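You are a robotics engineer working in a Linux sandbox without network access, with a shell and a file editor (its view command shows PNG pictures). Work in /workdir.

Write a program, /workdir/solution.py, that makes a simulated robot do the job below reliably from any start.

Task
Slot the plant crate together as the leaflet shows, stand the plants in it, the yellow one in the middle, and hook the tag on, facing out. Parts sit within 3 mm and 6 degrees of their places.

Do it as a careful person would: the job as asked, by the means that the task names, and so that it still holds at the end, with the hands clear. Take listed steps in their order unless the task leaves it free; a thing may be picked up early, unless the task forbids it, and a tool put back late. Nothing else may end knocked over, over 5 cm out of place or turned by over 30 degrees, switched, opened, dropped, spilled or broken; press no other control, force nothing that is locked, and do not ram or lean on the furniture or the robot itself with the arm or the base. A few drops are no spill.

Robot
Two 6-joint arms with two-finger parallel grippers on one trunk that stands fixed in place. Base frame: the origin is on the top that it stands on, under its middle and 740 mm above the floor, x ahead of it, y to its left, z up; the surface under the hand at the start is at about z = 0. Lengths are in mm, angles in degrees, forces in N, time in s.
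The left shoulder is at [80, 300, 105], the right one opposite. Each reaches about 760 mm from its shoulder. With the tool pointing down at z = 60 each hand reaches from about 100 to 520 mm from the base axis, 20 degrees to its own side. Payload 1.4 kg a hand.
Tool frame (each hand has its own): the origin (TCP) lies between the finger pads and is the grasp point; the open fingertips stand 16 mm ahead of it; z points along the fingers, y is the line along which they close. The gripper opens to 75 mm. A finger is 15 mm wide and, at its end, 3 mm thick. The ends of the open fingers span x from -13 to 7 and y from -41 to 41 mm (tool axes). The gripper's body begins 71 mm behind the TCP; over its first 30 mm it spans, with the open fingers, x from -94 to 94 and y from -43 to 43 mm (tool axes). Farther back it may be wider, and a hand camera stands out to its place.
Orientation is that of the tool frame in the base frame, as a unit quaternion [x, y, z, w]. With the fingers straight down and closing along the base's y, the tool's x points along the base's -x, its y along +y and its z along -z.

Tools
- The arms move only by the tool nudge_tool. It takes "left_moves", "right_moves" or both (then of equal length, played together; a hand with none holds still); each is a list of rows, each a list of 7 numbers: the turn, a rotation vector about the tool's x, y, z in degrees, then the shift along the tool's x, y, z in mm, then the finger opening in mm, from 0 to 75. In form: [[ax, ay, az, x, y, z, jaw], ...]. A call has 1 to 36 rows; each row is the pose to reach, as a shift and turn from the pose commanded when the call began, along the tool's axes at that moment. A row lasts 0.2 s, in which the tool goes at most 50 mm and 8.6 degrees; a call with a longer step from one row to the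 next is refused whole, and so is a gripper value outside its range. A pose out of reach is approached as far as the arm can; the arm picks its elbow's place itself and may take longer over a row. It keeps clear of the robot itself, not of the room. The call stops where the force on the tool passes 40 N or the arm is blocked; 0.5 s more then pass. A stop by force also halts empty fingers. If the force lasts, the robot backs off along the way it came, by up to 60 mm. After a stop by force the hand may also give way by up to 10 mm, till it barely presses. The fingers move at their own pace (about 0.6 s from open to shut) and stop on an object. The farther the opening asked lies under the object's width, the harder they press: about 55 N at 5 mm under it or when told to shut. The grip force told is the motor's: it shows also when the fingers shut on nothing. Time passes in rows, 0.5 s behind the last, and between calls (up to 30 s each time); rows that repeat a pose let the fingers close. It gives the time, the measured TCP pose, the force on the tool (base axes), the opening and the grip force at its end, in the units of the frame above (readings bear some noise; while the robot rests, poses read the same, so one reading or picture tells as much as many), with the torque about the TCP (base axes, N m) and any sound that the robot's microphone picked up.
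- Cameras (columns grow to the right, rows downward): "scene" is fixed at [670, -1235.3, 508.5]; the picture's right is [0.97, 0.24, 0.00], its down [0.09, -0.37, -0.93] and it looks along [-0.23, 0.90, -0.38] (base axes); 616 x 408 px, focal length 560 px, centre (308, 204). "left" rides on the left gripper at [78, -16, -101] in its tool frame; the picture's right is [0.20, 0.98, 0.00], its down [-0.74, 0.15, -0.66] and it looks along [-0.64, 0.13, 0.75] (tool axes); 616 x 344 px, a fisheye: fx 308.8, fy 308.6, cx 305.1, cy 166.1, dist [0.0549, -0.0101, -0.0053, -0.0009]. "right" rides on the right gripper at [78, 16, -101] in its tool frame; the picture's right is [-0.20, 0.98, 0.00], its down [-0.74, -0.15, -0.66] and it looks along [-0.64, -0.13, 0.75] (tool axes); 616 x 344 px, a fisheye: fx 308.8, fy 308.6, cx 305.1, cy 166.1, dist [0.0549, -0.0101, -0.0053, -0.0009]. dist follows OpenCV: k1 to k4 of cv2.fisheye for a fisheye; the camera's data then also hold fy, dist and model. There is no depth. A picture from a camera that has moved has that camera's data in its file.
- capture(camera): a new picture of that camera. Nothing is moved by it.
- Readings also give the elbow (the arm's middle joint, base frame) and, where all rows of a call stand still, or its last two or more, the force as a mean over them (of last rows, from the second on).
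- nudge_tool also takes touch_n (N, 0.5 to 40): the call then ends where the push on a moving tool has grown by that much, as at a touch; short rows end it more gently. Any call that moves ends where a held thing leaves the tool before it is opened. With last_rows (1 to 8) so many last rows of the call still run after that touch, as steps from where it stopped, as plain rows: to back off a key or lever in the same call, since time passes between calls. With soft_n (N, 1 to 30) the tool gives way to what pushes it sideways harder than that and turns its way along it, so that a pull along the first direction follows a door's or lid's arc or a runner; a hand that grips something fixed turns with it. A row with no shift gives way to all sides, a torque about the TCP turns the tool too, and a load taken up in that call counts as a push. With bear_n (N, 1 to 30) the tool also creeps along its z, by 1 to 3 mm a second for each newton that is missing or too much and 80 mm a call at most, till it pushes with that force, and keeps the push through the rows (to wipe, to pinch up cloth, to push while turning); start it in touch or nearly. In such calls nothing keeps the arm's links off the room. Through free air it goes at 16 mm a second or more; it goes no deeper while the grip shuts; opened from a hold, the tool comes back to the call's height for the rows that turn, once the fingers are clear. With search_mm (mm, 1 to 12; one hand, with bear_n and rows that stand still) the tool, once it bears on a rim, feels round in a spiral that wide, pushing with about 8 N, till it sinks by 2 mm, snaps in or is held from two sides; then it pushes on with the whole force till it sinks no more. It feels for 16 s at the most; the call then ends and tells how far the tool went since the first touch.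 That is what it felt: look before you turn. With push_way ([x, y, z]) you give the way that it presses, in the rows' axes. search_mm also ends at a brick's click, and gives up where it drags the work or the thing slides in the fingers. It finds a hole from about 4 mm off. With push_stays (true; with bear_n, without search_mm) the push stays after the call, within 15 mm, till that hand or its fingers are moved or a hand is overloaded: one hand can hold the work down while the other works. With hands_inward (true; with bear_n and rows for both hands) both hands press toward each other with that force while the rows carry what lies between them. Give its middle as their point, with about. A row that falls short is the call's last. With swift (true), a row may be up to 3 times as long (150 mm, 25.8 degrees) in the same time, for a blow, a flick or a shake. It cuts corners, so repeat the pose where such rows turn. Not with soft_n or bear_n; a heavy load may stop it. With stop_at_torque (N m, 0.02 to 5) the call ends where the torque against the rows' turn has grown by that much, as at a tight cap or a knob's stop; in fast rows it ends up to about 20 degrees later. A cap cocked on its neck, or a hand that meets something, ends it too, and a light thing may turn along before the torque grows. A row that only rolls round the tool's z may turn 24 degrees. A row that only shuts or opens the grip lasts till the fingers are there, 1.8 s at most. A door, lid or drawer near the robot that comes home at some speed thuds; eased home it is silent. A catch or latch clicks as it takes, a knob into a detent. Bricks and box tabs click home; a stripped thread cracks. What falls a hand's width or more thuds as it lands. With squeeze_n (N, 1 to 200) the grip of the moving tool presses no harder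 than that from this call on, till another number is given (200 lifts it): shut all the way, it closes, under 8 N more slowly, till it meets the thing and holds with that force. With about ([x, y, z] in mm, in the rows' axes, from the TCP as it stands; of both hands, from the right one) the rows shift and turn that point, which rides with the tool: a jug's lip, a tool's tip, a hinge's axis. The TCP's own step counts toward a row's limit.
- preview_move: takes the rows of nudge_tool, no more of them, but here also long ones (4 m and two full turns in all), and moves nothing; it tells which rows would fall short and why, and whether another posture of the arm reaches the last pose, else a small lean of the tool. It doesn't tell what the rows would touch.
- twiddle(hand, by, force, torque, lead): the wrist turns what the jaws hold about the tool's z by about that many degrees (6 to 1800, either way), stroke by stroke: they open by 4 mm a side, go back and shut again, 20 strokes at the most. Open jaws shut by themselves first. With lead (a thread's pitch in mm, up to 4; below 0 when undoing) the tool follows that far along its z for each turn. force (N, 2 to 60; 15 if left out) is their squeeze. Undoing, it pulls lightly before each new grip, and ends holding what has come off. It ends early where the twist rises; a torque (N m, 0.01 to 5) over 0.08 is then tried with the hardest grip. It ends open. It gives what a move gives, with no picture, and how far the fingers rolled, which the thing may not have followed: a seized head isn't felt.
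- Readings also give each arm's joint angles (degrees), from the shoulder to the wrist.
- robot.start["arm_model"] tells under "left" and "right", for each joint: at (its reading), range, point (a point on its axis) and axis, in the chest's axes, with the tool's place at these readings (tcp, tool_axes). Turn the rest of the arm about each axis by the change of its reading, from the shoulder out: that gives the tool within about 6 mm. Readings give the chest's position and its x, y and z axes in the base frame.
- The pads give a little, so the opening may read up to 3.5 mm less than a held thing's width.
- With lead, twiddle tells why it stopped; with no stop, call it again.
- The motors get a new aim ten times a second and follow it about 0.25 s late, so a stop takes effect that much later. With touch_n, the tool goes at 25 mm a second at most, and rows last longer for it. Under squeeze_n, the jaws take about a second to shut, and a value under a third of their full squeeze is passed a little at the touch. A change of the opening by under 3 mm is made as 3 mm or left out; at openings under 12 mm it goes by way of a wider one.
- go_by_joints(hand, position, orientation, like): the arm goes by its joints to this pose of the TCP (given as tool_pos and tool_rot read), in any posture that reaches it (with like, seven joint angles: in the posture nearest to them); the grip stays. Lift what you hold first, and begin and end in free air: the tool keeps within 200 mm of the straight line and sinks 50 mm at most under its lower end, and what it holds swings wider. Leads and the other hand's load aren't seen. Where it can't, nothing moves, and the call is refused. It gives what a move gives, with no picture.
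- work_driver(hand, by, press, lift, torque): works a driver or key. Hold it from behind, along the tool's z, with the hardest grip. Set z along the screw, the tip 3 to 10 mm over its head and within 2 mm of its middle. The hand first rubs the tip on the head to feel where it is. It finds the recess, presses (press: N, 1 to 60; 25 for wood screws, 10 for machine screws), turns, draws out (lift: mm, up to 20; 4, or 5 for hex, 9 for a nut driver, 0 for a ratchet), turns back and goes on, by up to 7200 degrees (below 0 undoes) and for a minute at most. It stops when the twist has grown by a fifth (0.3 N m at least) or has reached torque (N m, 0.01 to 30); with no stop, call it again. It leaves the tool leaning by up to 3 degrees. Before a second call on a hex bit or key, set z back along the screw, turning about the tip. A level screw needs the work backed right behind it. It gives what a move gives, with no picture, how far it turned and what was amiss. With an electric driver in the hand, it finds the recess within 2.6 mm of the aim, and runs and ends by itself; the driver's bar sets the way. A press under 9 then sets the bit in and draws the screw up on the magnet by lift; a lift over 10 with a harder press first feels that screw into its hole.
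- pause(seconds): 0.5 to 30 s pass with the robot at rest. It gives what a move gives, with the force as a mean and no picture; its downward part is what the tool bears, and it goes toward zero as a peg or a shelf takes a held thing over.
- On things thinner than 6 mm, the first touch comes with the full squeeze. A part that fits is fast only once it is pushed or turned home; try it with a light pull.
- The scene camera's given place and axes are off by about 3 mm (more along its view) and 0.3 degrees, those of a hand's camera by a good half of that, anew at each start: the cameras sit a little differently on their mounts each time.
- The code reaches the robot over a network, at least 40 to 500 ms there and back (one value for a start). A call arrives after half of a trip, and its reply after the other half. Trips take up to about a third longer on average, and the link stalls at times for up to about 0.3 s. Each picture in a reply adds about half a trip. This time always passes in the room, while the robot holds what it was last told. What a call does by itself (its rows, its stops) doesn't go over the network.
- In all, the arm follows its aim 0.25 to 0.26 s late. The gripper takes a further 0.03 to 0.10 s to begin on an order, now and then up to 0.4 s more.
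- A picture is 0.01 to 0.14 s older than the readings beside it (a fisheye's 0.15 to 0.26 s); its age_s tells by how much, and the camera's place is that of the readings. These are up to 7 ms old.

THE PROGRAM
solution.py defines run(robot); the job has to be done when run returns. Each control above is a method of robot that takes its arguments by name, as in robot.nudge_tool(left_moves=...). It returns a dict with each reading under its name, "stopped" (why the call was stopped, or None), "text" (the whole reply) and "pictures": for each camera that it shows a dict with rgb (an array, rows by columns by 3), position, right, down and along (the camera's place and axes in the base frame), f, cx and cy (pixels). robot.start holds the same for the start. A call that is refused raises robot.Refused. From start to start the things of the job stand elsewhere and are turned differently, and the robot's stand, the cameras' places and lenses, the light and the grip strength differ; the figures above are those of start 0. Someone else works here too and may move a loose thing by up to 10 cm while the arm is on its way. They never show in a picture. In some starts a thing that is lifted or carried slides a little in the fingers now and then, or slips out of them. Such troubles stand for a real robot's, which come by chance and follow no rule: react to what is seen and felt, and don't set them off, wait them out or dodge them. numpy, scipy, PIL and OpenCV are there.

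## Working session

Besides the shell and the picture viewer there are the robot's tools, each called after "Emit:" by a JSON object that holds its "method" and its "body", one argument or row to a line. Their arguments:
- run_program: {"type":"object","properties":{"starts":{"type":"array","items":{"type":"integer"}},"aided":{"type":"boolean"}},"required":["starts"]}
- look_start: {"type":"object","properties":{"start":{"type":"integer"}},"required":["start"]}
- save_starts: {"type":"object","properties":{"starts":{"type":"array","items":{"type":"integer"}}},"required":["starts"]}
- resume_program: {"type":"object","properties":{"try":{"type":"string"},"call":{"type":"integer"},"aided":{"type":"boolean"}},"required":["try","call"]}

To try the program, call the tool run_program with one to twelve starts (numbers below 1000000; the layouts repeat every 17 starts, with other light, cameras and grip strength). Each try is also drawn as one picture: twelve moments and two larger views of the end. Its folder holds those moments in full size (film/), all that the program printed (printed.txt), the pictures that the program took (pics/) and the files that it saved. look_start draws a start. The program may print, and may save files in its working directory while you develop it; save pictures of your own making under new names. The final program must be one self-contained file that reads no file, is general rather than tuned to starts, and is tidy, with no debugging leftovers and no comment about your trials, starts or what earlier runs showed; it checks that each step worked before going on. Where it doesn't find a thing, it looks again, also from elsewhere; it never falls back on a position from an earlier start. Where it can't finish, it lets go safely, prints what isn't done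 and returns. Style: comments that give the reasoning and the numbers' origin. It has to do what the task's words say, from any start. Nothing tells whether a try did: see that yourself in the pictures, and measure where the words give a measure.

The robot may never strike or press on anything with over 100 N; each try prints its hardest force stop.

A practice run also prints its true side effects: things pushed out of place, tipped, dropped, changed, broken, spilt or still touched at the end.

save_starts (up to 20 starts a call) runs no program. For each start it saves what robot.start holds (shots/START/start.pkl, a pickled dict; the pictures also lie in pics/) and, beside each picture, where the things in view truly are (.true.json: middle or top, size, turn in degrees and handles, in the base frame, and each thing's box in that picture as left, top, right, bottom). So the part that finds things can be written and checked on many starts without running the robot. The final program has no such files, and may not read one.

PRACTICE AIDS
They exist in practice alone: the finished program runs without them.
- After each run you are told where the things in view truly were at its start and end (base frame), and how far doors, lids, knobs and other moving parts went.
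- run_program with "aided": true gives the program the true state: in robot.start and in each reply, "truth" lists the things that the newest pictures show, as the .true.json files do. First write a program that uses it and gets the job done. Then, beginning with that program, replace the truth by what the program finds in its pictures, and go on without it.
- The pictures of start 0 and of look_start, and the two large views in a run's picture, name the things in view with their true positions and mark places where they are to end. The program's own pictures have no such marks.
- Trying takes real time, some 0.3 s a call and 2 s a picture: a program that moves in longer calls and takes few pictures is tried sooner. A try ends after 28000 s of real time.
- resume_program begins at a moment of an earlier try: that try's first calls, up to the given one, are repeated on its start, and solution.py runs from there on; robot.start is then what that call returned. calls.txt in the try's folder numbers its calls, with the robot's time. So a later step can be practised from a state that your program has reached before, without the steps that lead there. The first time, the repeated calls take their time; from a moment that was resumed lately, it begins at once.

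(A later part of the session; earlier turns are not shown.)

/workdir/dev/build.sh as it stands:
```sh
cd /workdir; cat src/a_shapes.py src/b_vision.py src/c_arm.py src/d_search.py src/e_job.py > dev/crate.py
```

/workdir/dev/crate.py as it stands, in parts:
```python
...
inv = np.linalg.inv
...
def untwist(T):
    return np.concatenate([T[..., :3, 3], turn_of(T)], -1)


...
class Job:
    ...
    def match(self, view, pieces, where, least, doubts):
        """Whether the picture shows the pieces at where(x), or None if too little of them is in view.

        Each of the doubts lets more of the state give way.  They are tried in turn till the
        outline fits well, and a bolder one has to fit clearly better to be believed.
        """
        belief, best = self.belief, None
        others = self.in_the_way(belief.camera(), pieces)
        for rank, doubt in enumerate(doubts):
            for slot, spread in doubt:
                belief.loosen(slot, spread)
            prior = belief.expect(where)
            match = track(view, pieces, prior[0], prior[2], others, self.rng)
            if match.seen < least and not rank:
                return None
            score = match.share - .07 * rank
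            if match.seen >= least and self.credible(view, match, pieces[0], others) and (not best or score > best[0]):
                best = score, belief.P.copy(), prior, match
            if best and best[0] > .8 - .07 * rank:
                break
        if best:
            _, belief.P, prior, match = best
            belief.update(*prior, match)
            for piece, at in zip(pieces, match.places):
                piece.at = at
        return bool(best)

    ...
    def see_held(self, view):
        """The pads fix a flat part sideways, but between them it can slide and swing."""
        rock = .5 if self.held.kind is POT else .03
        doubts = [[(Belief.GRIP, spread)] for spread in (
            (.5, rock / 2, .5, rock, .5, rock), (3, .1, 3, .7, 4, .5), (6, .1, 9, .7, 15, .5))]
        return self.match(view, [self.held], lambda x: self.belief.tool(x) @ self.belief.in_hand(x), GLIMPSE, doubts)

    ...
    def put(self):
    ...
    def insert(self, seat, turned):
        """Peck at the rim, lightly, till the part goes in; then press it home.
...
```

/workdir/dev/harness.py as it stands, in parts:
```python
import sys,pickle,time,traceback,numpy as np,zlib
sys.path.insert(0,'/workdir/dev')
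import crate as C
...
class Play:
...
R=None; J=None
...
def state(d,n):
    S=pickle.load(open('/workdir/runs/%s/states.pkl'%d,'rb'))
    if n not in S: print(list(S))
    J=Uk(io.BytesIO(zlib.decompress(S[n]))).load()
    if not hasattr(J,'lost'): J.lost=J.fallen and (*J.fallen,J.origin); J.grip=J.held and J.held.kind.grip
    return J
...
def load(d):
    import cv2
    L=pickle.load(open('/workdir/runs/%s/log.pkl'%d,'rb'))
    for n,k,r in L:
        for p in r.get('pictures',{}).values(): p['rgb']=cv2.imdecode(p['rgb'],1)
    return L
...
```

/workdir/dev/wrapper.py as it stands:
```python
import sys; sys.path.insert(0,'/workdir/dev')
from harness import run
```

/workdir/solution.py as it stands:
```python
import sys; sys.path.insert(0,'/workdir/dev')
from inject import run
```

View /workdir/v/a.png

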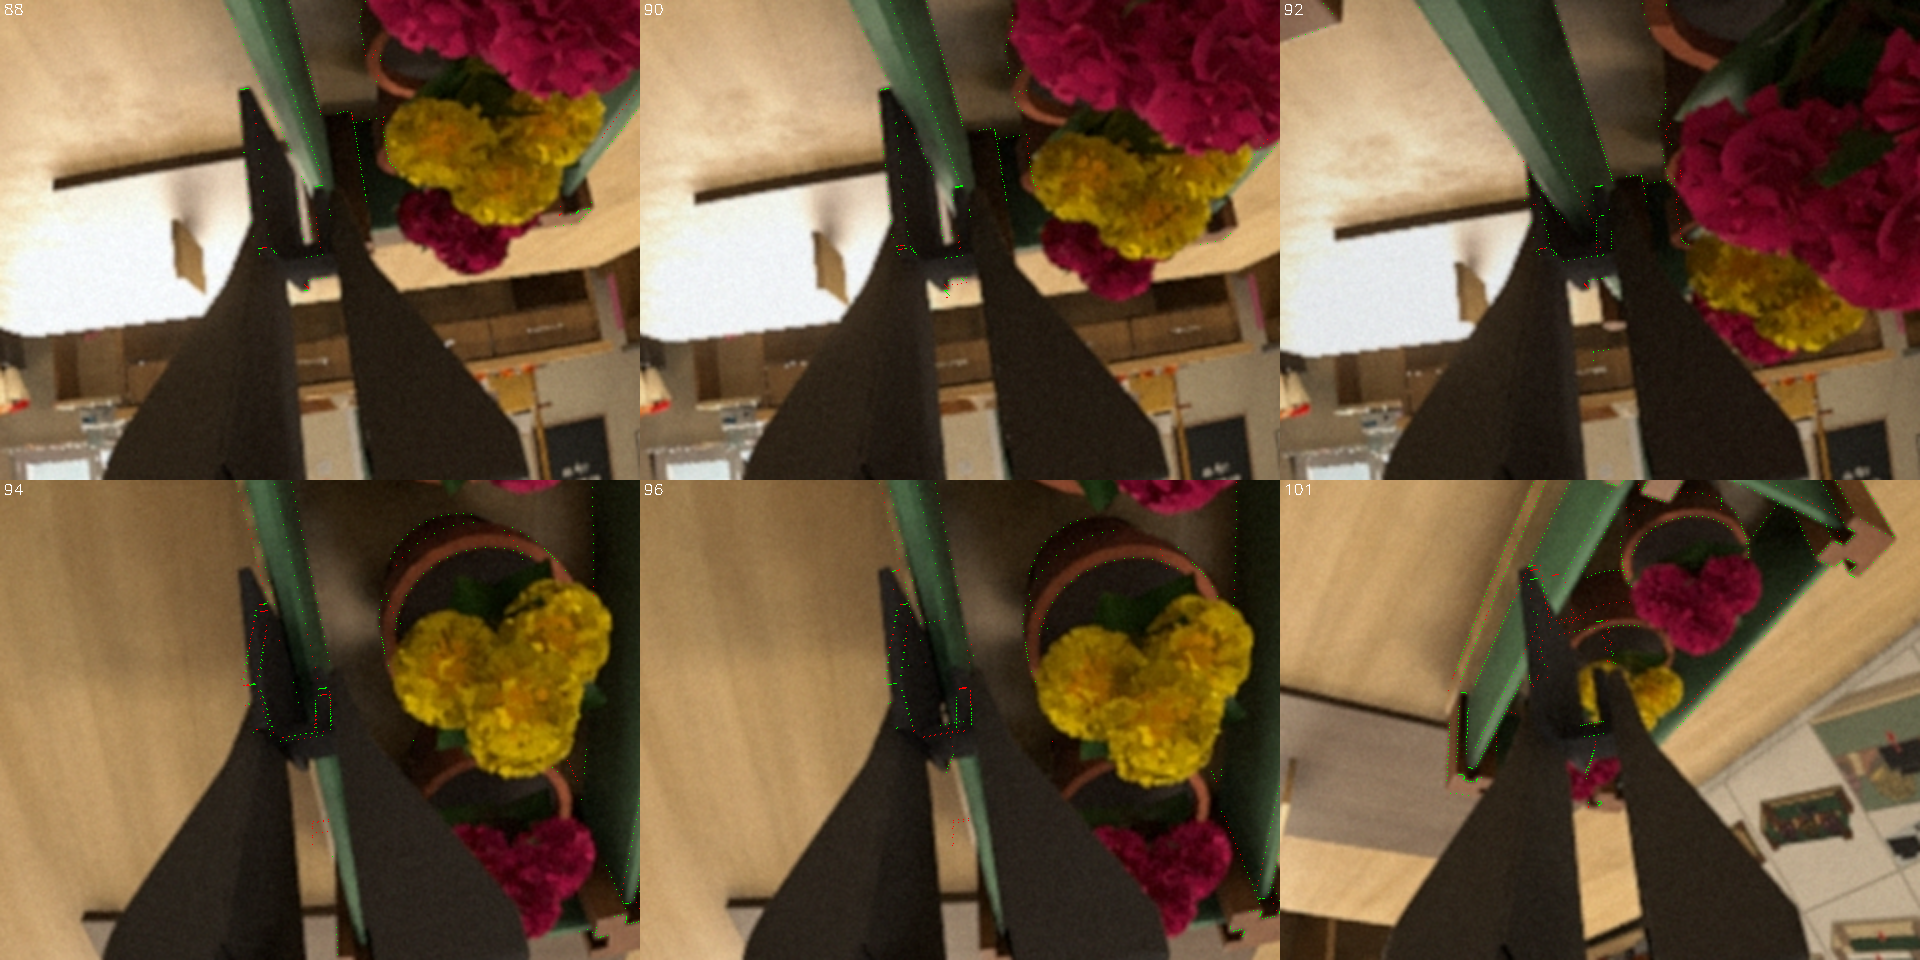

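```bash
cd /workdir; cat > /tmp/t6.py <<'E'
import re,glob,numpy as np
np.set_printoptions(precision=1,suppress=True,linewidth=200)
tot={}
for f in sorted(glob.glob('runs/0[123][0-9]_start*/detail.txt')+glob.glob('runs/04*_start*/detail.txt')):
    r=int(f[5:8])
    if r not in (15,16,17,18,19,21,24,28,39,42): continue
    prev=None; kind=None; phase=''
    lines=open(f).read().split('\n')
    for li,l in enumerate(lines):
        if 'TAKE' in l: prev=None; kind=l.split()[2]; phase='carry'
        if 'INSERT' in l: phase='ins'
        m=re.match(r'\[(\d+)\]   held n(\d+) ([\d.]+) d(\d+) \[([^\]]*)\].*w ([\d.]+)(.*)',l)
        if m:
            x=np.array(m[5].split(),float); n,s=int(m[2]),float(m[3]); tot.setdefault(kind,[]).append((n,s,'FAIL' in l))
            if prev is not None:
                d=x-prev[0]
                if np.hypot(d[0],d[2])>3 or abs(d[4])>4: print(f[5:-11],m[1],kind,phase,'n%d %.2f'%prev[1:3],'-> n%d %.2f d%s'%(n,s,m[4]),d[[0,2,4]],'w',prev[3],m[6])
            prev=(x,n,s,m[6])
for k,v in tot.items():
    v=np.array(v); ok=v[:,0]>=25; print(k,len(v),np.percentile(v[ok,0],[5,50,95]),np.percentile(v[ok,1]*100,[1,5,25,50]),v[ok,2].mean())
E
python3 /tmp/t6.py
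```

```text
015_start4 126 post carry n76 0.81 -> n109 0.88 d1 [ 2.1  3.7 -1.9] w 23.2 23.0
015_start4 374 plant ins n88 0.75 -> n104 0.76 d1 [2.7 3.2 0.7] w 50.8 50.6
015_start5 309 plant carry n98 0.61 -> n69 0.76 d1 [-1.4  1.5  4.6] w 51.0 51.0
017_start18 414 tag ins n72 0.82 -> n49 0.59 d2 [-2.8 -3.7  4.6] w 13.3 13.3
017_start18 416 tag ins n49 0.59 -> n68 0.82 d4 [ 4.1  2.2 -8.9] w 13.3 13.3
017_start18 422 tag ins n58 0.63 -> n47 0.71 d1 [-1.3  1.6  4.1] w 13.3 13.3
017_start26 385 tag carry n101 0.66 -> n92 0.76 d1 [ 4.3  2.7 -3.1] w 13.2 13.0
019_start10 441 post ins n76 0.73 -> n71 0.84 d13 [ 2.1 18.2 -0.7] w 23.1 23.1
019_start10 948 tag carry n109 0.79 -> n95 0.69 d2 [ 2.6  0.7 -5.6] w 13.3 12.9
021_start29 222 end carry n66 0.91 -> n70 0.81 d2 [ 0.9  3.3 -1.7] w 5.1 5.1
021_start29 285 plant carry n107 0.84 -> n114 0.84 d6 [ 3.   6.8 -1.1] w 51.0 50.7
021_start30 51 post carry n60 0.86 -> n72 0.90 d2 [ 1.3  2.9 -3.6] w 23.3 23.3
021_start30 270 end carry n66 0.93 -> n69 0.91 d3 [ 1.4  4.4 -1.9] w 5.0 5.0
024_start10 137 post carry n103 0.90 -> n112 0.90 d1 [ 1.5  2.9 -1.9] w 23.4 23.1
024_start10 141 post ins n109 0.89 -> n109 0.91 d2 [ 0.9  4.  -1.2] w 23.1 23.1
024_start33 316 plant carry n101 0.84 -> n102 0.91 d2 [ 1.1  3.3 -1. ] w 51.9 51.2
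024_start33 378 tag carry n91 0.78 -> n99 0.71 d1 [3.  3.6 0.5] w 13.3 13.3
024_start36 237 end ins n58 0.91 -> n62 0.91 d4 [ 1.8  5.2 -2.5] w 5.0 5.0
024_start36 413 tag ins n103 0.72 -> n95 0.64 d0 [ 2.4  2.5 -3.4] w 13.3 13.0
024_start37 302 plant ins n85 0.81 -> n89 0.88 d2 [2.1 3.8 0. ] w 50.9 50.7
024_start37 416 tag ins n98 0.82 -> n81 0.76 d1 [ 3.1  6.5 -0.1] w 13.3 13.0
028_start41 313 plant carry n102 0.87 -> n120 0.89 d15 [ 6.9  9.8 -2.1] w 51.0 51.0
028_start42 162 long carry n68 0.89 -> n72 0.92 d2 [-0.3  0.2  4.6] w 5.2 5.2
028_start42 280 end carry n50 0.79 -> n70 0.90 d5 [ 2.5  6.  -2.4] w 5.2 4.9
028_start44 51 post carry n68 0.90 -> n59 0.91 d1 [ 1.   3.  -0.3] w 23.4 23.4
028_start45 109 post carry n68 0.90 -> n71 0.91 d2 [ 1.8  3.6 -3.2] w 23.2 23.2
028_start45 259 end carry n54 0.90 -> n73 0.82 d2 [ 1.6  3.5 -1.1] w 5.0 5.0
028_start46 255 end carry n52 0.83 -> n69 0.89 d4 [ 1.6  5.3 -2.2] w 4.9 4.9
028_start46 325 plant ins n110 0.81 -> n31 0.86 d4 [4.6 4.1 0.6] w 50.5 50.5
028_start46 384 tag ins n87 0.73 -> n97 0.84 d2 [1.7 3.4 1. ] w 13.3 13.3
039_start49 294 plant carry n106 0.84 -> n85 0.87 d3 [2.4 4.6 1.1] w 50.8 50.8
039_start50 242 end carry n44 0.76 -> n66 0.90 d1 [ 1.3  3.  -2.2] w 5.1 5.1
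039_start50 307 plant ins n92 0.88 -> n87 0.88 d2 [ 1.9  3.4 -0.5] w 51.1 51.1
039_start53 55 post ins n136 0.89 -> n124 0.83 d2 [0.8 3.5 0.6] w 23.4 23.2
039_start53 170 long ins n66 0.92 -> n71 0.92 d1 [-0.2  0.9  4.5] w 4.9 5.1
039_start53 262 end ins n56 0.90 -> n63 0.91 d2 [ 1.5  4.2 -2.3] w 4.9 4.9
039_start55 326 plant carry n103 0.89 -> n99 0.83 d1 [ 2.4  4.7 -1.5] w 50.6 50.6
039_start55 417 tag carry n96 0.74 -> n103 0.79 d1 [ 2.9  3.7 -0.9] w 13.2 13.0
042_start54 92 tag ins n75 0.76 -> n52 0.82 d11 [  7.  -11.6 -43.6] w 13.2 13.2
042_start54 94 tag ins n52 0.82 -> n87 0.57 d0 [-1.6  2.7  3.8] w 13.2 13.2
042_start54 96 tag ins n87 0.57 -> n46 0.65 d15 [  9.1  30.5 -22.9] w 13.2 13.2
042_start54 101 tag ins n46 0.65 -> n48 0.49 d0 [-0.9 -4.5 -0.1] w 13.2 13.2
post 1885 [ 54.  71. 130.] [73. 77. 85. 88.] 0.0
long 852 [58. 70. 75.] [74.  80.5 89.  91. ] 0.0
end 853 [54. 65. 73.] [62.4 67.  75.  83. ] 0.0
plant 1046 [ 34.  95. 110.] [65.8 72.  81.  84. ] 0.0
tag 388 [ 52.  86. 105.] [61.9 65.  74.  79. ] 0.0
```

```bash
cd /workdir; cat > dev/heldcheck.py <<'E'
# replay the puts of a run with the present code and list the held fits that needed a bolder doubt
import sys,pickle,io,contextlib; sys.path.insert(0,'/workdir/dev')
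import harness as H, crate as C, numpy as np
_t=C.track; log=[]
def track(v,p,e,s,o,r):
    m=_t(v,p,e,s,o,r); log.append((m,C.untwist(C.inv(e)@m.T))); return m
C.track=track
_s=C.Job.see_held
def see_held(s,v):
    log.clear(); x=s.belief.x[18:24].copy(); r=_s(s,v); d=s.belief.x[18:24]-x
    if len(log)>1 and (r is False or max(np.hypot(d[0],d[2]),abs(d[4]))>2.5 or any(np.abs(j).max()>5 for m,j in log)):
        print(D,len(H.R.log)-1,s.held.kind.name,r,d[[0,2,4]],' | '.join('n%d %.2f f%d d%.0f j%.0f'%(m.seen,m.share,m.seen*m.share,m.surprise,np.abs(j).max()) for m,j in log),flush=True)
    return r
C.Job.see_held=see_held
kinds=sys.argv[1].split(',')
for D in sys.argv[2:]:
    L=H.load(D); S=pickle.load(open('/workdir/runs/%s/states.pkl'%D,'rb'))
    for n in S:
        if n=='end': continue
        H.R=H.Play(L); H.R.log=L[:n+1]; J=H.state(D,n)
        if J.held and J.held.kind.name.split()[0] in kinds:
            try: J.put()
            except (AssertionError,EOFError,C.Retry,C.GiveUp,KeyError) as e: pass
E
python3 dev/heldcheck.py tag 042_start54 039_start48 039_start50 039_start55
```

```text
042_start54 92 tag True [  7.1 -11.6 -43.7] n52 0.65 f33 d0 j0 | n52 0.67 f34 d0 j0 | n52 0.82 f42 d11 j44
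042_start54 94 tag True [-1.7  2.7  3.8] n84 0.39 f33 d1 j0 | n86 0.58 f50 d2 j4 | n87 0.57 f49 d0 j4
042_start54 96 tag True [  9.1  30.5 -22.8] n89 0.54 f48 d1 j0 | n87 0.52 f45 d0 j1 | n46 0.65 f29 d15 j27
042_start54 101 tag True [-0.9 -4.5 -0.2] n53 0.34 f18 d0 j1 | n66 0.59 f39 d3 j4 | n48 0.49 f23 d0 j4
039_start48 399 tag True [ 0.3 -1.3  1.2] n59 0.64 f37 d0 j0 | n62 0.78 f48 d0 j1 | n63 0.76 f48 d3 j23
039_start50 403 tag True [-0.1  0.2  0.1] n87 0.65 f56 d0 j0 | n88 0.71 f62 d4 j7 | n88 0.67 f58 d0 j0
039_start50 405 tag True [-0.  0.  0.] n96 0.68 f65 d0 j0 | n95 0.67 f63 d0 j0 | n93 0.70 f65 d1 j9
039_start55 417 tag True [ 2.9  3.7 -0.9] n100 0.36 f36 d0 j0 | n100 0.79 f79 d3 j5 | n103 0.79 f81 d1 j5
```

```bash
cd /workdir; cat > /tmp/e1.py <<'E'
import sys; sys.path.insert(0,'dev'); from ed import *
sub('e_job','''        """The pads fix a flat part sideways, but between them it can slide and swing."""''','''        """The pads fix a flat part sideways; between them it can slide by a centimetre and swing a little.

        Where it is not found, the doubt stays in the filter, and the next picture is searched more widely.
        """''')
sub('e_job','(3, .1, 3, .7, 4, .5), (6, .1, 9, .7, 15, .5))]','(3, .1, 3, .7, 3, .5), (6, .1, 9, .7, 4, .5))]')
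sub('e_job','score = match.share - .07 * rank\n','score = match.share - .07 * rank - .003 * match.surprise\n')
E
python3 /tmp/e1.py; sh dev/build.sh; python3 dev/heldcheck.py tag,plant 042_start54 039_start48 039_start55 039_start50 039_start49 & python3 dev/heldcheck.py tag,plant,end 028_start41 028_start42 028_start46; wait
```

```text
028_start41 246 end slat True [ 1.   2.5 -1.3] n67 0.50 f33 d2 j1 | n67 0.64 f43 d1 j3 | n68 0.65 f44 d0 j3
028_start41 313 plant True [ 6.8  9.8 -2.1] n97 0.33 f32 d2 j1 | n120 0.89 f106 d16 j12
042_start54 101 tag False [0. 0. 0.] n53 0.34 f18 d0 j1 | n56 0.44 f24 d2 j4 | n53 0.47 f24 d0 j4
028_start41 431 tag True [ 2.1  0.9 -1.7] n107 0.65 f69 d9 j1 | n105 0.80 f84 d2 j2 | n96 0.72 f69 d4 j7
039_start55 326 plant True [ 2.3  5.1 -1.2] n96 0.38 f36 d3 j1 | n100 0.82 f81 d3 j6
028_start42 280 end slat True [ 2.5  6.1 -2.4] n68 0.46 f31 d0 j0 | n70 0.90 f63 d6 j7
039_start55 417 tag True [ 2.9  3.6 -0.6] n100 0.36 f36 d0 j0 | n103 0.79 f81 d3 j5 | n100 0.71 f71 d0 j5
039_start50 307 plant True [ 1.9  3.4 -0.5] n88 0.44 f38 d5 j1 | n87 0.88 f76 d2 j4
028_start42 430 tag True [ 1.4  2.3 -0.2] n95 0.54 f51 d1 j0 | n89 0.78 f69 d1 j3 | n90 0.63 f56 d0 j3
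039_start50 337 plant True [-1.   2.6  2.7] n103 0.75 f77 d1 j0 | n103 0.88 f90 d2 j3
028_start42 434 tag True [-0.  0. -0.] n83 0.77 f64 d0 j0 | n88 0.83 f72 d5 j6
028_start46 255 end slat True [ 1.6  5.3 -2.2] n69 0.66 f45 d1 j0 | n70 0.89 f62 d4 j6
039_start50 401 tag True [-0.2  0.4  0.4] n97 0.67 f64 d1 j0 | n96 0.73 f70 d5 j6 | n98 0.67 f65 d0 j1
028_start46 325 plant True [4.6 4.1 0.6] n36 0.49 f17 d0 j0 | n31 0.86 f26 d4 j6
039_start49 294 plant True [2.5 4.5 1. ] n79 0.33 f26 d2 j1 | n85 0.87 f73 d3 j5
028_start46 384 tag True [1.7 3.4 1. ] n92 0.39 f36 d0 j0 | n97 0.84 f81 d2 j4
```

```bash
cd /workdir; cp dev/wrapper.py solution.py; cp -r src dev/src_043
```

```text
(no output)
```

Emit:
{"method": "run_program", "body": {
  "starts": [57,58,59,60,61,62,63,64,65]
}}

```text
start 57: the program ran to its end; ended at 454 s after 258 calls; force stops 0; side effects: none; picture: runs/043_start57/film.png
truly, at the start (base frame, mm): crate floor middle [422.0, -243.0, 10.0], turned -17.0 degrees; grooved corner post middle [81.0, -81.0, 44.0], turned -42.0 degrees; grooved corner post middle [119.0, -116.0, 44.0], turned 48.0 degrees; grooved corner post middle [158.0, -151.0, 44.0], turned 48.0 degrees; grooved corner post middle [196.0, -186.0, 44.0], turned -42.0 degrees; long slat middle [293.0, 37.0, 33.0], turned -42.0 degrees; long slat middle [253.0, -8.0, 33.0], turned -42.0 degrees; end slat middle [156.0, -28.0, 33.0], turned -42.0 degrees; end slat middle [242.0, -106.0, 33.0], turned -42.0 degrees; pink dwarf dianthus middle [594.0, -504.0, 54.0], turned 71.0 degrees; yellow dwarf dianthus middle [714.0, -525.0, 54.0], turned 141.0 degrees; pink dwarf dianthus middle [674.0, -427.0, 54.0], turned -149.0 degrees; chalk tag middle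 [621.0, -609.0, 34.0], turned -19.0 degrees; crate timber board middle [212.0, -52.0, 10.0], turned -42.0 degrees; plant crate leaflet middle [643.0, -57.0, 133.0], turned -48.0 degrees
truly, at the end (base frame, mm): crate floor middle [422.0, -243.0, 10.0], turned -17.0 degrees; grooved corner post middle [542.0, -233.0, 44.0], turned 162.0 degrees; grooved corner post middle [328.0, -167.0, 44.0], turned -108.0 degrees; grooved corner post middle [516.0, -319.0, 44.0], turned 73.0 degrees; grooved corner post middle [302.0, -253.0, 44.0], turned -17.0 degrees; long slat middle [408.0, -288.0, 45.0], turned 163.0 degrees; long slat middle [436.0, -198.0, 45.0], turned 163.0 degrees; end slat middle [385.0, -332.0, 25.0], turned 175.0 degrees; end slat middle [313.0, -210.0, 45.0], turned 73.0 degrees; pink dwarf dianthus middle [594.0, -504.0, 54.0], turned 71.0 degrees; yellow dwarf dianthus middle [714.0, -525.0, 54.0], turned 141.0 degrees; pink dwarf dianthus middle [674.0, -427.0, 54.0], turned -149.0 degrees; chalk tag middle [621.0, -609.0, 34.0], turned -19.0 degrees; crate timber board middle [212.0, -52.0, 10.0], turned -42.0 degrees; crate plant board middle [654.0, -515.0, 24.0], turned -19.0 degrees; plant crate leaflet middle [643.0, -57.0, 133.0], turned -48.0 degrees
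Stopped: the end slat cannot be brought to its place.  Not done: end slat, plant, plant, plant, tag.

start 58: the program ran to its end; ended at 848 s after 474 calls; force stops 0; side effects: none; picture: runs/043_start58/film.png
truly, at the start (base frame, mm): crate floor middle [465.0, -273.0, 10.0], turned -54.0 degrees; grooved corner post middle [109.0, -107.0, 44.0], turned -44.0 degrees; grooved corner post middle [147.0, -143.0, 44.0], turned 46.0 degrees; grooved corner post middle [184.0, -179.0, 44.0], turned 46.0 degrees; grooved corner post middle [222.0, -215.0, 44.0], turned -44.0 degrees; long slat middle [324.0, 6.0, 33.0], turned -44.0 degrees; long slat middle [283.0, -38.0, 33.0], turned -44.0 degrees; end slat middle [186.0, -55.0, 33.0], turned -44.0 degrees; end slat middle [269.0, -136.0, 33.0], turned -44.0 degrees; pink dwarf dianthus middle [620.0, -456.0, 54.0], turned 56.0 degrees; yellow dwarf dianthus middle [731.0, -506.0, 54.0], turned 126.0 degrees; pink dwarf dianthus middle [717.0, -400.0, 54.0], turned -164.0 degrees; chalk tag middle [620.0, -564.0, 34.0], turned -34.0 degrees; crate timber board middle [241.0, -81.0, 10.0], turned -44.0 degrees; plant crate leaflet middle [585.0, -13.0, 133.0], turned -50.0 degrees; crate plant board middle [675.0, -481.0, 24.0], turned -34.0 degrees
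truly, at the end (base frame, mm): crate floor middle [465.0, -273.0, 10.0], turned -54.0 degrees; grooved corner post middle [567.0, -337.0, 44.0], turned 125.0 degrees; grooved corner post middle [436.0, -155.0, 44.0], turned -144.0 degrees; grooved corner post middle [494.0, -390.0, 44.0], turned 36.0 degrees; grooved corner post middle [364.0, -208.0, 44.0], turned -54.0 degrees; long slat middle [504.0, -244.0, 45.0], turned 126.0 degrees; long slat middle [428.0, -300.0, 45.0], turned 126.0 degrees; end slat middle [398.0, -179.0, 45.0], turned -144.0 degrees; end slat middle [531.0, -365.0, 45.0], turned 36.0 degrees; pink dwarf dianthus middle [426.0, -220.0, 54.0], turned 122.0 degrees; yellow dwarf dianthus middle [463.0, -272.0, 54.0], turned 118.0 degrees; pink dwarf dianthus middle [502.0, -326.0, 54.0], turned -157.0 degrees; chalk tag middle [427.0, -299.0, 56.0], turned -54.0 degrees; plant crate leaflet middle [585.0, -13.0, 133.0], turned -50.0 degrees; crate timber board middle [242.0, -81.0, 10.0], turned -44.0 degrees; crate plant board middle [676.0, -480.0, 24.0], turned -34.0 degrees
The crate is built, planted and tagged.

start 59: the program ran to its end; ended at 1031 s after 458 calls; force stops 0; side effects: none; picture: runs/043_start59/film.png
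truly, at the start (base frame, mm): crate floor middle [401.0, -331.0, 10.0], turned -51.0 degrees; grooved corner post middle [93.0, -103.0, 44.0], turned -37.0 degrees; grooved corner post middle [134.0, -134.0, 44.0], turned 53.0 degrees; grooved corner post middle [176.0, -166.0, 44.0], turned 53.0 degrees; grooved corner post middle [217.0, -197.0, 44.0], turned -37.0 degrees; long slat middle [293.0, 34.0, 33.0], turned -37.0 degrees; long slat middle [257.0, -14.0, 33.0], turned -37.0 degrees; end slat middle [163.0, -43.0, 33.0], turned -37.0 degrees; end slat middle [255.0, -113.0, 33.0], turned -37.0 degrees; pink dwarf dianthus middle [607.0, -461.0, 54.0], turned 33.0 degrees; yellow dwarf dianthus middle [690.0, -550.0, 54.0], turned 103.0 degrees; pink dwarf dianthus middle [718.0, -448.0, 54.0], turned 173.0 degrees; chalk tag middle [565.0, -561.0, 34.0], turned -57.0 degrees; crate timber board middle [221.0, -62.0, 10.0], turned -37.0 degrees; plant crate leaflet middle [654.0, -73.0, 133.0], turned -44.0 degrees; crate plant board middle [648.0, -506.0, 24.0], turned -57.0 degrees
truly, at the end (base frame, mm): crate floor middle [401.0, -331.0, 10.0], turned -51.0 degrees; grooved corner post middle [506.0, -389.0, 44.0], turned 128.0 degrees; grooved corner post middle [365.0, -215.0, 44.0], turned -141.0 degrees; grooved corner post middle [437.0, -446.0, 44.0], turned 39.0 degrees; grooved corner post middle [295.0, -272.0, 44.0], turned -51.0 degrees; long slat middle [365.0, -360.0, 45.0], turned 129.0 degrees; long slat middle [438.0, -299.0, 45.0], turned 129.0 degrees; end slat middle [473.0, -420.0, 45.0], turned -140.0 degrees; end slat middle [329.0, -242.0, 45.0], turned 39.0 degrees; pink dwarf dianthus middle [361.0, -280.0, 54.0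], turned 88.0 degrees; yellow dwarf dianthus middle [402.0, -332.0, 54.0], turned -173.0 degrees; pink dwarf dianthus middle [443.0, -382.0, 54.0], turned -131.0 degrees; chalk tag middle [365.0, -359.0, 56.0], turned -51.0 degrees; crate timber board middle [222.0, -61.0, 10.0], turned -37.0 degrees; crate plant board middle [649.0, -505.0, 24.0], turned -57.0 degrees
The crate is built, planted and tagged.

start 60: the program ran to its end; ended at 826 s after 409 calls; force stops 0; side effects: none; picture: runs/043_start60/film.png
truly, at the start (base frame, mm): crate floor middle [405.0, -281.0, 10.0], turned -36.0 degrees; grooved corner post middle [82.0, -78.0, 44.0], turned -51.0 degrees; grooved corner post middle [115.0, -118.0, 44.0], turned 39.0 degrees; grooved corner post middle [148.0, -158.0, 44.0], turned 39.0 degrees; grooved corner post middle [181.0, -199.0, 44.0], turned -51.0 degrees; long slat middle [310.0, 8.0, 33.0], turned -51.0 degrees; long slat middle [263.0, -31.0, 33.0], turned -51.0 degrees; end slat middle [164.0, -36.0, 33.0], turned -51.0 degrees; end slat middle [238.0, -126.0, 33.0], turned -51.0 degrees; pink dwarf dianthus middle [611.0, -458.0, 54.0], turned 61.0 degrees; yellow dwarf dianthus middle [725.0, -500.0, 54.0], turned 131.0 degrees; pink dwarf dianthus middle [703.0, -396.0, 54.0], turned -159.0 degrees; chalk tag middle [619.0, -566.0, 34.0], turned -29.0 degrees; crate timber board middle [217.0, -69.0, 10.0], turned -51.0 degrees; crate plant board middle [668.0, -479.0, 24.0], turned -29.0 degrees; plant crate leaflet middle [670.0, -59.0, 133.0], turned -46.0 degrees
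truly, at the end (base frame, mm): crate floor middle [405.0, -281.0, 10.0], turned -36.0 degrees; grooved corner post middle [521.0, -311.0, 44.0], turned 143.0 degrees; grooved corner post middle [469.0, -384.0, 44.0], turned 54.0 degrees; grooved corner post middle [288.0, -252.0, 44.0], turned -36.0 degrees; grooved corner post middle [341.0, -179.0, 44.0], turned -126.0 degrees; long slat middle [377.0, -319.0, 45.0], turned 144.0 degrees; long slat middle [433.0, -242.0, 45.0], turned 144.0 degrees; end slat middle [497.0, -349.0, 45.0], turned -125.0 degrees; end slat middle [312.0, -214.0, 45.0], turned 54.0 degrees; pink dwarf dianthus middle [351.0, -243.0, 54.0], turned 114.0 degrees; yellow dwarf dianthus middle [406.0, -281.0, 54.0], turned -177.0 degrees; pink dwarf dianthus middle [456.0, -320.0, 54.0], turned -121.0 degrees; chalk tag middle [377.0, -318.0, 56.0], turned -36.0 degrees; crate timber board middle [217.0, -69.0, 10.0], turned -51.0 degrees; crate plant board middle [668.0, -479.0, 24.0], turned -29.0 degrees
The crate is built, planted and tagged.

start 61: the program ran to its end; ended at 784 s after 407 calls; force stops 0; side effects: none; picture: runs/043_start61/film.png
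truly, at the start (base frame, mm): crate floor middle [416.0, -321.0, 10.0], turned -48.0 degrees; grooved corner post middle [87.0, -78.0, 44.0], turned -51.0 degrees; grooved corner post middle [119.0, -119.0, 44.0], turned 39.0 degrees; grooved corner post middle [152.0, -160.0, 44.0], turned 39.0 degrees; grooved corner post middle [184.0, -200.0, 44.0], turned -51.0 degrees; long slat middle [315.0, 4.0, 33.0], turned -51.0 degrees; long slat middle [268.0, -33.0, 33.0], turned -51.0 degrees; end slat middle [170.0, -38.0, 33.0], turned -51.0 degrees; end slat middle [242.0, -129.0, 33.0], turned -51.0 degrees; pink dwarf dianthus middle [619.0, -459.0, 54.0], turned 44.0 degrees; yellow dwarf dianthus middle [717.0, -531.0, 54.0], turned 114.0 degrees; pink dwarf dianthus middle [726.0, -425.0, 54.0], turned -176.0 degrees; chalk tag middle [596.0, -564.0, 34.0], turned -46.0 degrees; crate timber board middle [221.0, -71.0, 10.0], turned -51.0 degrees; plant crate leaflet middle [616.0, -27.0, 133.0], turned -48.0 degrees; crate plant board middle [668.0, -495.0, 24.0], turned -46.0 degrees
truly, at the end (base frame, mm): crate floor middle [416.0, -321.0, 10.0], turned -48.0 degrees; grooved corner post middle [525.0, -374.0, 44.0], turned 132.0 degrees; grooved corner post middle [458.0, -434.0, 44.0], turned 42.0 degrees; grooved corner post middle [374.0, -208.0, 44.0], turned -137.0 degrees; grooved corner post middle [307.0, -268.0, 44.0], turned -47.0 degrees; long slat middle [382.0, -352.0, 45.0], turned 132.0 degrees; long slat middle [452.0, -289.0, 45.0], turned 132.0 degrees; end slat middle [493.0, -406.0, 45.0], turned -138.0 degrees; end slat middle [339.0, -237.0, 45.0], turned 42.0 degrees; pink dwarf dianthus middle [372.0, -274.0, 54.0],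 turned 117.0 degrees; yellow dwarf dianthus middle [749.0, -489.0, 54.0], turned 113.0 degrees; pink dwarf dianthus middle [460.0, -371.0, 54.0], turned -149.0 degrees; chalk tag middle [596.0, -564.0, 34.0], turned -46.0 degrees; plant crate leaflet middle [616.0, -27.0, 133.0], turned -48.0 degrees; crate timber board middle [220.0, -72.0, 10.0], turned -52.0 degrees; crate plant board middle [668.0, -495.0, 24.0], turned -46.0 degrees
Trying again: the yellow plant is not where it was
Stopped: no plant is within reach.  Not done: plant, tag.

start 62: the program ran to its end; ended at 841 s after 436 calls; force stops 0; side effects: none; picture: runs/043_start62/film.png
truly, at the start (base frame, mm): crate floor middle [375.0, -339.0, 10.0], turned -54.0 degrees; grooved corner post middle [100.0, -90.0, 44.0], turned -48.0 degrees; grooved corner post middle [135.0, -129.0, 44.0], turned 42.0 degrees; grooved corner post middle [169.0, -168.0, 44.0], turned 42.0 degrees; grooved corner post middle [204.0, -207.0, 44.0], turned -48.0 degrees; long slat middle [324.0, 5.0, 33.0], turned -48.0 degrees; long slat middle [279.0, -35.0, 33.0], turned -48.0 degrees; end slat middle [180.0, -45.0, 33.0], turned -48.0 degrees; end slat middle [258.0, -132.0, 33.0], turned -48.0 degrees; pink dwarf dianthus middle [622.0, -436.0, 54.0], turned 35.0 degrees; yellow dwarf dianthus middle [707.0, -524.0, 54.0], turned 105.0 degrees; pink dwarf dianthus middle [733.0, -421.0, 54.0], turned 175.0 degrees; chalk tag middle [582.0, -537.0, 34.0], turned -55.0 degrees; plant crate leaflet middle [594.0, -8.0, 133.0], turned -49.0 degrees; crate timber board middle [234.0, -75.0, 10.0], turned -48.0 degrees
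truly, at the end (base frame, mm): crate floor middle [375.0, -339.0, 10.0], turned -54.0 degrees; grooved corner post middle [477.0, -403.0, 44.0], turned 127.0 degrees; grooved corner post middle [345.0, -222.0, 44.0], turned -144.0 degrees; grooved corner post middle [273.0, -275.0, 44.0], turned -52.0 degrees; grooved corner post middle [405.0, -456.0, 44.0], turned 36.0 degrees; long slat middle [337.0, -366.0, 45.0], turned 126.0 degrees; long slat middle [412.0, -310.0, 45.0], turned 126.0 degrees; end slat middle [307.0, -247.0, 45.0], turned -144.0 degrees; end slat middle [443.0, -431.0, 45.0], turned 37.0 degrees; pink dwarf dianthus middle [335.0, -287.0, 54.0], turned 85.0 degrees; yellow dwarf dianthus middle [375.0, -339.0, 54.0], turned 170.0 degrees; pink dwarf dianthus middle [412.0, -391.0, 54.0], turned -149.0 degrees; chalk tag middle [337.0, -365.0, 56.0], turned -54.0 degrees; plant crate leaflet middle [594.0, -8.0, 133.0], turned -49.0 degrees; crate timber board middle [234.0, -75.0, 10.0], turned -48.0 degrees; crate plant board middle [664.0, -480.0, 24.0], turned -55.0 degrees
The crate is built, planted and tagged.

start 63: the program ran to its end; ended at 837 s after 421 calls; force stops 0; side effects: none; picture: runs/043_start63/film.png
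truly, at the start (base frame, mm): crate floor middle [384.0, -322.0, 10.0], turned -62.0 degrees; grooved corner post middle [81.0, -77.0, 44.0], turned -51.0 degrees; grooved corner post middle [114.0, -118.0, 44.0], turned 39.0 degrees; grooved corner post middle [146.0, -158.0, 44.0], turned 39.0 degrees; grooved corner post middle [179.0, -199.0, 44.0], turned -51.0 degrees; long slat middle [310.0, 6.0, 33.0], turned -51.0 degrees; long slat middle [263.0, -32.0, 33.0], turned -51.0 degrees; end slat middle [164.0, -36.0, 33.0], turned -51.0 degrees; end slat middle [237.0, -127.0, 33.0], turned -51.0 degrees; pink dwarf dianthus middle [608.0, -453.0, 54.0], turned 52.0 degrees; yellow dwarf dianthus middle [714.0, -511.0, 54.0], turned 122.0 degrees; pink dwarf dianthus middle [709.0, -405.0, 54.0], turned -168.0 degrees; chalk tag middle [599.0, -560.0, 34.0], turned -38.0 degrees; crate timber board middle [216.0, -69.0, 10.0], turned -51.0 degrees; plant crate leaflet middle [584.0, -16.0, 133.0], turned -44.0 degrees; crate plant board middle [661.0, -482.0, 24.0], turned -38.0 degrees
truly, at the end (base frame, mm): crate floor middle [384.0, -322.0, 10.0], turned -62.0 degrees; grooved corner post middle [477.0, -398.0, 44.0], turned 119.0 degrees; grooved corner post middle [398.0, -442.0, 44.0], turned 28.0 degrees; grooved corner post middle [291.0, -245.0, 44.0], turned -61.0 degrees; grooved corner post middle [370.0, -202.0, 44.0], turned -152.0 degrees; long slat middle [343.0, -344.0, 45.0], turned 118.0 degrees; long slat middle [425.0, -298.0, 45.0], turned 119.0 degrees; end slat middle [330.0, -221.0, 45.0], turned -152.0 degrees; end slat middle [438.0, -422.0, 45.0], turned -151.0 degrees; pink dwarf dianthus middle [352.0, -264.0, 54.0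], turned 125.0 degrees; yellow dwarf dianthus middle [385.0, -321.0, 54.0], turned 150.0 degrees; pink dwarf dianthus middle [415.0, -379.0, 54.0], turned -169.0 degrees; chalk tag middle [344.0, -344.0, 56.0], turned -61.0 degrees; plant crate leaflet middle [584.0, -16.0, 133.0], turned -44.0 degrees; crate timber board middle [216.0, -69.0, 10.0], turned -51.0 degrees; crate plant board middle [661.0, -482.0, 24.0], turned -38.0 degrees
The crate is built, planted and tagged.

start 64: the program ran to its end; ended at 817 s after 424 calls; force stops 0; side effects: none; picture: runs/043_start64/film.png
truly, at the start (base frame, mm): crate floor middle [407.0, -230.0, 10.0], turned -45.0 degrees; grooved corner post middle [119.0, -37.0, 44.0], turned -45.0 degrees; grooved corner post middle [155.0, -74.0, 44.0], turned 45.0 degrees; grooved corner post middle [192.0, -111.0, 44.0], turned 45.0 degrees; grooved corner post middle [229.0, -147.0, 44.0], turned -45.0 degrees; long slat middle [336.0, 70.0, 33.0], turned -45.0 degrees; long slat middle [294.0, 28.0, 33.0], turned -45.0 degrees; end slat middle [196.0, 12.0, 33.0], turned -45.0 degrees; end slat middle [278.0, -70.0, 33.0], turned -45.0 degrees; pink dwarf dianthus middle [600.0, -382.0, 54.0], turned 30.0 degrees; yellow dwarf dianthus middle [677.0, -476.0, 54.0], turned 100.0 degrees; pink dwarf dianthus middle [711.0, -375.0, 54.0], turned 170.0 degrees; chalk tag middle [552.0, -479.0, 34.0], turned -60.0 degrees; plant crate leaflet middle [558.0, 86.0, 133.0], turned -38.0 degrees; crate plant board middle [638.0, -429.0, 24.0], turned -60.0 degrees; crate timber board middle [252.0, -14.0, 10.0], turned -45.0 degrees
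truly, at the end (base frame, mm): crate floor middle [407.0, -230.0, 10.0], turned -45.0 degrees; grooved corner post middle [518.0, -277.0, 44.0], turned 134.0 degrees; grooved corner post middle [295.0, -182.0, 44.0], turned -45.0 degrees; grooved corner post middle [359.0, -119.0, 44.0], turned -135.0 degrees; grooved corner post middle [454.0, -341.0, 44.0], turned 45.0 degrees; long slat middle [374.0, -264.0, 45.0], turned 135.0 degrees; long slat middle [441.0, -196.0, 45.0], turned 135.0 degrees; end slat middle [487.0, -311.0, 45.0], turned -134.0 degrees; end slat middle [325.0, -149.0, 45.0], turned 44.0 degrees; pink dwarf dianthus middle [360.0, -184.0, 54.0], turned 91.0 degrees; yellow dwarf dianthus middle [408.0, -230.0, 54.0], turned 146.0 degrees; pink dwarf dianthus middle [453.0, -277.0, 54.0], turned -176.0 degrees; chalk tag middle [555.0, -481.0, 34.0], turned -60.0 degrees; plant crate leaflet middle [558.0, 86.0, 133.0], turned -38.0 degrees; crate timber board middle [251.0, -15.0, 10.0], turned -45.0 degrees; crate plant board middle [639.0, -429.0, 24.0], turned -60.0 degrees
Trying again: the plant board is not where it was
Trying again: the plant board is not where it was
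Stopped: the plant board cannot be found.  Not done: tag.

start 65: the program ran to its end; ended at 693 s after 412 calls; force stops 0; side effects: none; picture: runs/043_start65/film.png
truly, at the start (base frame, mm): crate floor middle [438.0, -296.0, 10.0], turned -62.0 degrees; grooved corner post middle [95.0, -104.0, 44.0], turned -45.0 degrees; grooved corner post middle [131.0, -141.0, 44.0], turned 45.0 degrees; grooved corner post middle [167.0, -178.0, 44.0], turned 45.0 degrees; grooved corner post middle [204.0, -215.0, 44.0], turned -45.0 degrees; long slat middle [313.0, 2.0, 33.0], turned -45.0 degrees; long slat middle [270.0, -40.0, 33.0], turned -45.0 degrees; end slat middle [173.0, -55.0, 33.0], turned -45.0 degrees; end slat middle [254.0, -138.0, 33.0], turned -45.0 degrees; pink dwarf dianthus middle [604.0, -481.0, 54.0], turned 42.0 degrees; yellow dwarf dianthus middle [700.0, -557.0, 54.0], turned 112.0 degrees; pink dwarf dianthus middle [712.0, -451.0, 54.0], turned -178.0 degrees; chalk tag middle [578.0, -586.0, 34.0], turned -48.0 degrees; crate timber board middle [228.0, -82.0, 10.0], turned -45.0 degrees; plant crate leaflet middle [651.0, -47.0, 133.0], turned -43.0 degrees; crate plant board middle [652.0, -519.0, 24.0], turned -48.0 degrees
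truly, at the end (base frame, mm): crate floor middle [438.0, -296.0, 10.0], turned -62.0 degrees; grooved corner post middle [530.0, -373.0, 44.0], turned 118.0 degrees; grooved corner post middle [424.0, -176.0, 44.0], turned -152.0 degrees; grooved corner post middle [345.0, -218.0, 44.0], turned -62.0 degrees; grooved corner post middle [451.0, -416.0, 44.0], turned 30.0 degrees; long slat middle [396.0, -318.0, 45.0], turned 118.0 degrees; long slat middle [479.0, -273.0, 45.0], turned 118.0 degrees; end slat middle [491.0, -396.0, 45.0], turned -152.0 degrees; end slat middle [383.0, -195.0, 45.0], turned 29.0 degrees; pink dwarf dianthus middle [406.0, -238.0, 54.0], turned 102.0 degrees; yellow dwarf dianthus middle [439.0, -296.0, 54.0], turned 172.0 degrees; pink dwarf dianthus middle [468.0, -353.0, 54.0], turned -175.0 degrees; chalk tag middle [395.0, -316.0, 56.0], turned -62.0 degrees; crate timber board middle [227.0, -83.0, 10.0], turned -45.0 degrees; crate plant board middle [652.0, -519.0, 24.0], turned -48.0 degrees; plant crate leaflet middle [651.0, -47.0, 133.0], turned -43.0 degrees
The crate is built, planted and tagged.
```

```bash
cd /workdir; tail -24 runs/043_start57/detail.txt | cut -c1-170; echo; sed -n '/TAKE plant yellow/,$p' runs/043_start61/detail.txt | cut -c1-170 | head -40; echo; tac runs/043_start64/detail.txt | sed '/HOME/q' | tac | cut -c1-170 | head -40
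```

```text
[227]   see crate floor n719 0.94 d0 [ 427.4 -239.2  -16.8] off [ 0.1 -0.1 -0.1 -0.9 -0.2  3.8] 
[227]  ERR [-0.16, -0.2, 0.05, 62.57] F [0.4, -0.2, 1.0]
[227]   lag [ 3. -5.  7. -5.  4.  2.]
[229]   held n59 0.90 d0 [ 0.2 -0.   3.3  0.   0.4 -0. ] mount [0.8 0.2 0.8] w 5.0 
[229]   see crate floor n692 0.94 d0 [ 427.4 -239.2  -16.8] off [ 0.1 -0.1 -0.1 -0.9 -0.2  3.8] 
[229]  ERR [-0.45, 0.33, -0.07, 52.59] F [0.7, 0.1, 1.0]
[231]   held n8 0.62 d0 [ 0.2 -0.   3.3  0.   0.4 -0. ] mount [0.8 0.2 0.8] w 5.0 FAIL
[231]   see crate floor n555 0.92 d1 [ 427.8 -239.2  -16.8] off [ 0.1 -0.1  0.1 -1.1 -0.1  3.8] 
[231]  ERR [0.78, -0.76, -0.0, -0.63] F [2.4, -0.2, 3.6]
[231] HOME
[235]   see crate floor n783 0.94 d1 [ 427.9 -239.7  -16.8] off [ 0.2 -0.1  0.  -1.  -0.1  3.7] 
[235]   refit end slat n33 0.85 d0 [-114.6    0.7   20.     0.1    0.1   89.7] 
[235] TAKE end slat timber board [-58.2 -20.2] heading -180 tilt 45 t 403.6 cpu 111
[238]   see timber board n223 0.94 d1 [217.7 -48.8 -41.7] off [ 0.1  0.1  0.2 -1.2 -0.   3.6] 
[241]   see timber board n256 0.89 d1 [217.1 -48.5 -41.7] off [ 0.1  0.1  0.4 -1.3 -0.1  3.5] 
[246]   held n80 0.94 d0 [ 0.5  0.   2.1  0.1 -0.1  0. ] mount [0.8 0.3 0.8] w 5.0 
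[246]  miss [-0.5 -0.1 -2.1  0.  -0.1 -0.2] w 5.0
[249]   held n67 0.74 d0 [ 0.4  0.   2.1  0.1 -0.1  0. ] mount [0.8 0.3 0.8] w 5.0 
[249]   see crate floor n438 0.96 d1 [ 428.1 -239.8  -16.7] off [ 0.1 -0.1 -0.  -1.2 -0.5  3.4] 
[249] SAY Stopped: the end slat cannot be brought to its place.  Not done: end slat, plant, plant, plant, tag.
[250] STAGE
[252]   held n80 0.94 d0 [ 0.4  0.   2.3  0.1 -0.4  0. ] mount [0.8 0.3 0.7] w 5.0 
[252]   see plant board n225 0.76 d1 [ 660.3 -514.3  -19.6] off [-0.  -0.2  0.1 -1.2 -0.6  3.9] 
[258] end t 453.7 cpu 120

[400] TAKE plant yellow plant [0. 0.] heading -15 tilt 59 t 768.8 cpu 213
[402]     blooms yellow 0.00 False
[402]     blooms yellow 0.00 False
[402]   see yellow plant n37 0.19 d0 [ 730.5 -532.3    0. ] off [-0.2  0.2 -0.5 -2.3 -1.  -0.1] FAIL False
[402] SAY Trying again: the yellow plant is not where it was
[402] FIND yellow plant
[404]   see yellow plant n107 0.85 d32 [ 752.9 -497.1   -0.1] off [-0.2  0.1 -0.2 -1.9  0.4  0.7] 
[406]     blooms yellow 0.85 True
[406]   see yellow plant n104 0.89 d2 [ 755.6 -495.1   -0. ] off [-0.2  0.  -0.3 -1.8  0.3  1. ] 
[406]   see plant board n176 0.97 d6 [ 680.5 -495.7  -46. ] off [-0.2  0.2 -0.4 -2.4 -0.7  0.1] 
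[406] SAY Stopped: no plant is within reach.  Not done: plant, tag.
[407] end t 784.1 cpu 218

[371] HOME
[375]   see crate floor n173 0.93 d1 [ 402.2 -234.3  -45.1] off [ 0.2  1.  -0.4  1.6  1.5  0.4] 
[375]     blooms yellow 0.72 True
[375]   refit plant n0 0.00 d0 [ 0.  0.  8.  0.  0. 90.] 
[378]   see plant board n147 0.43 d5 [243.4 -19.6 -45.6] off [ 0.2  1.  -0.4  1.6  1.5  0.4] FAIL False
[378] SAY Trying again: the plant board is not where it was
[378] FIND plant board
[380]   see plant board n42 0.45 d0 [243.4 -19.6 -45.6] off [ 0.2  1.  -0.4  1.6  1.5  0.4] FAIL None
[384] locate plant board True [235.7 -19.8 134.7] 0.0 off [ 0.2  1.  -0.4  1.6  1.5  0.4]
[386]   see plant board n169 0.44 d0 [235.7 -19.8 134.7] off [ 0.2  1.  -0.4  1.6  1.5  0.4] FAIL False
[386] SAY Trying again: the plant board is not where it was
[386] FIND plant board
[388]   see plant board n151 0.46 d0 [235.7 -19.8 134.7] off [ 0.2  1.  -0.4  1.6  1.5  0.4] FAIL False
[394] locate plant board False [235.7 -19.8 134.7] 0.0 off [ 0.2  1.  -0.4  1.6  1.5  0.4]
[401] locate plant board False [235.7 -19.8 134.7] 0.0 off [ 0.2  1.  -0.4  1.6  1.5  0.4]
[410] locate plant board False [235.7 -19.8 134.7] 0.0 off [ 0.2  1.  -0.4  1.6  1.5  0.4]
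[423] locate plant board False [235.7 -19.8 134.7] 0.0 off [ 0.2  1.  -0.4  1.6  1.5  0.4]
[423] SAY Stopped: the plant board cannot be found.  Not done: tag.
[424] end t 816.5 cpu 257
```

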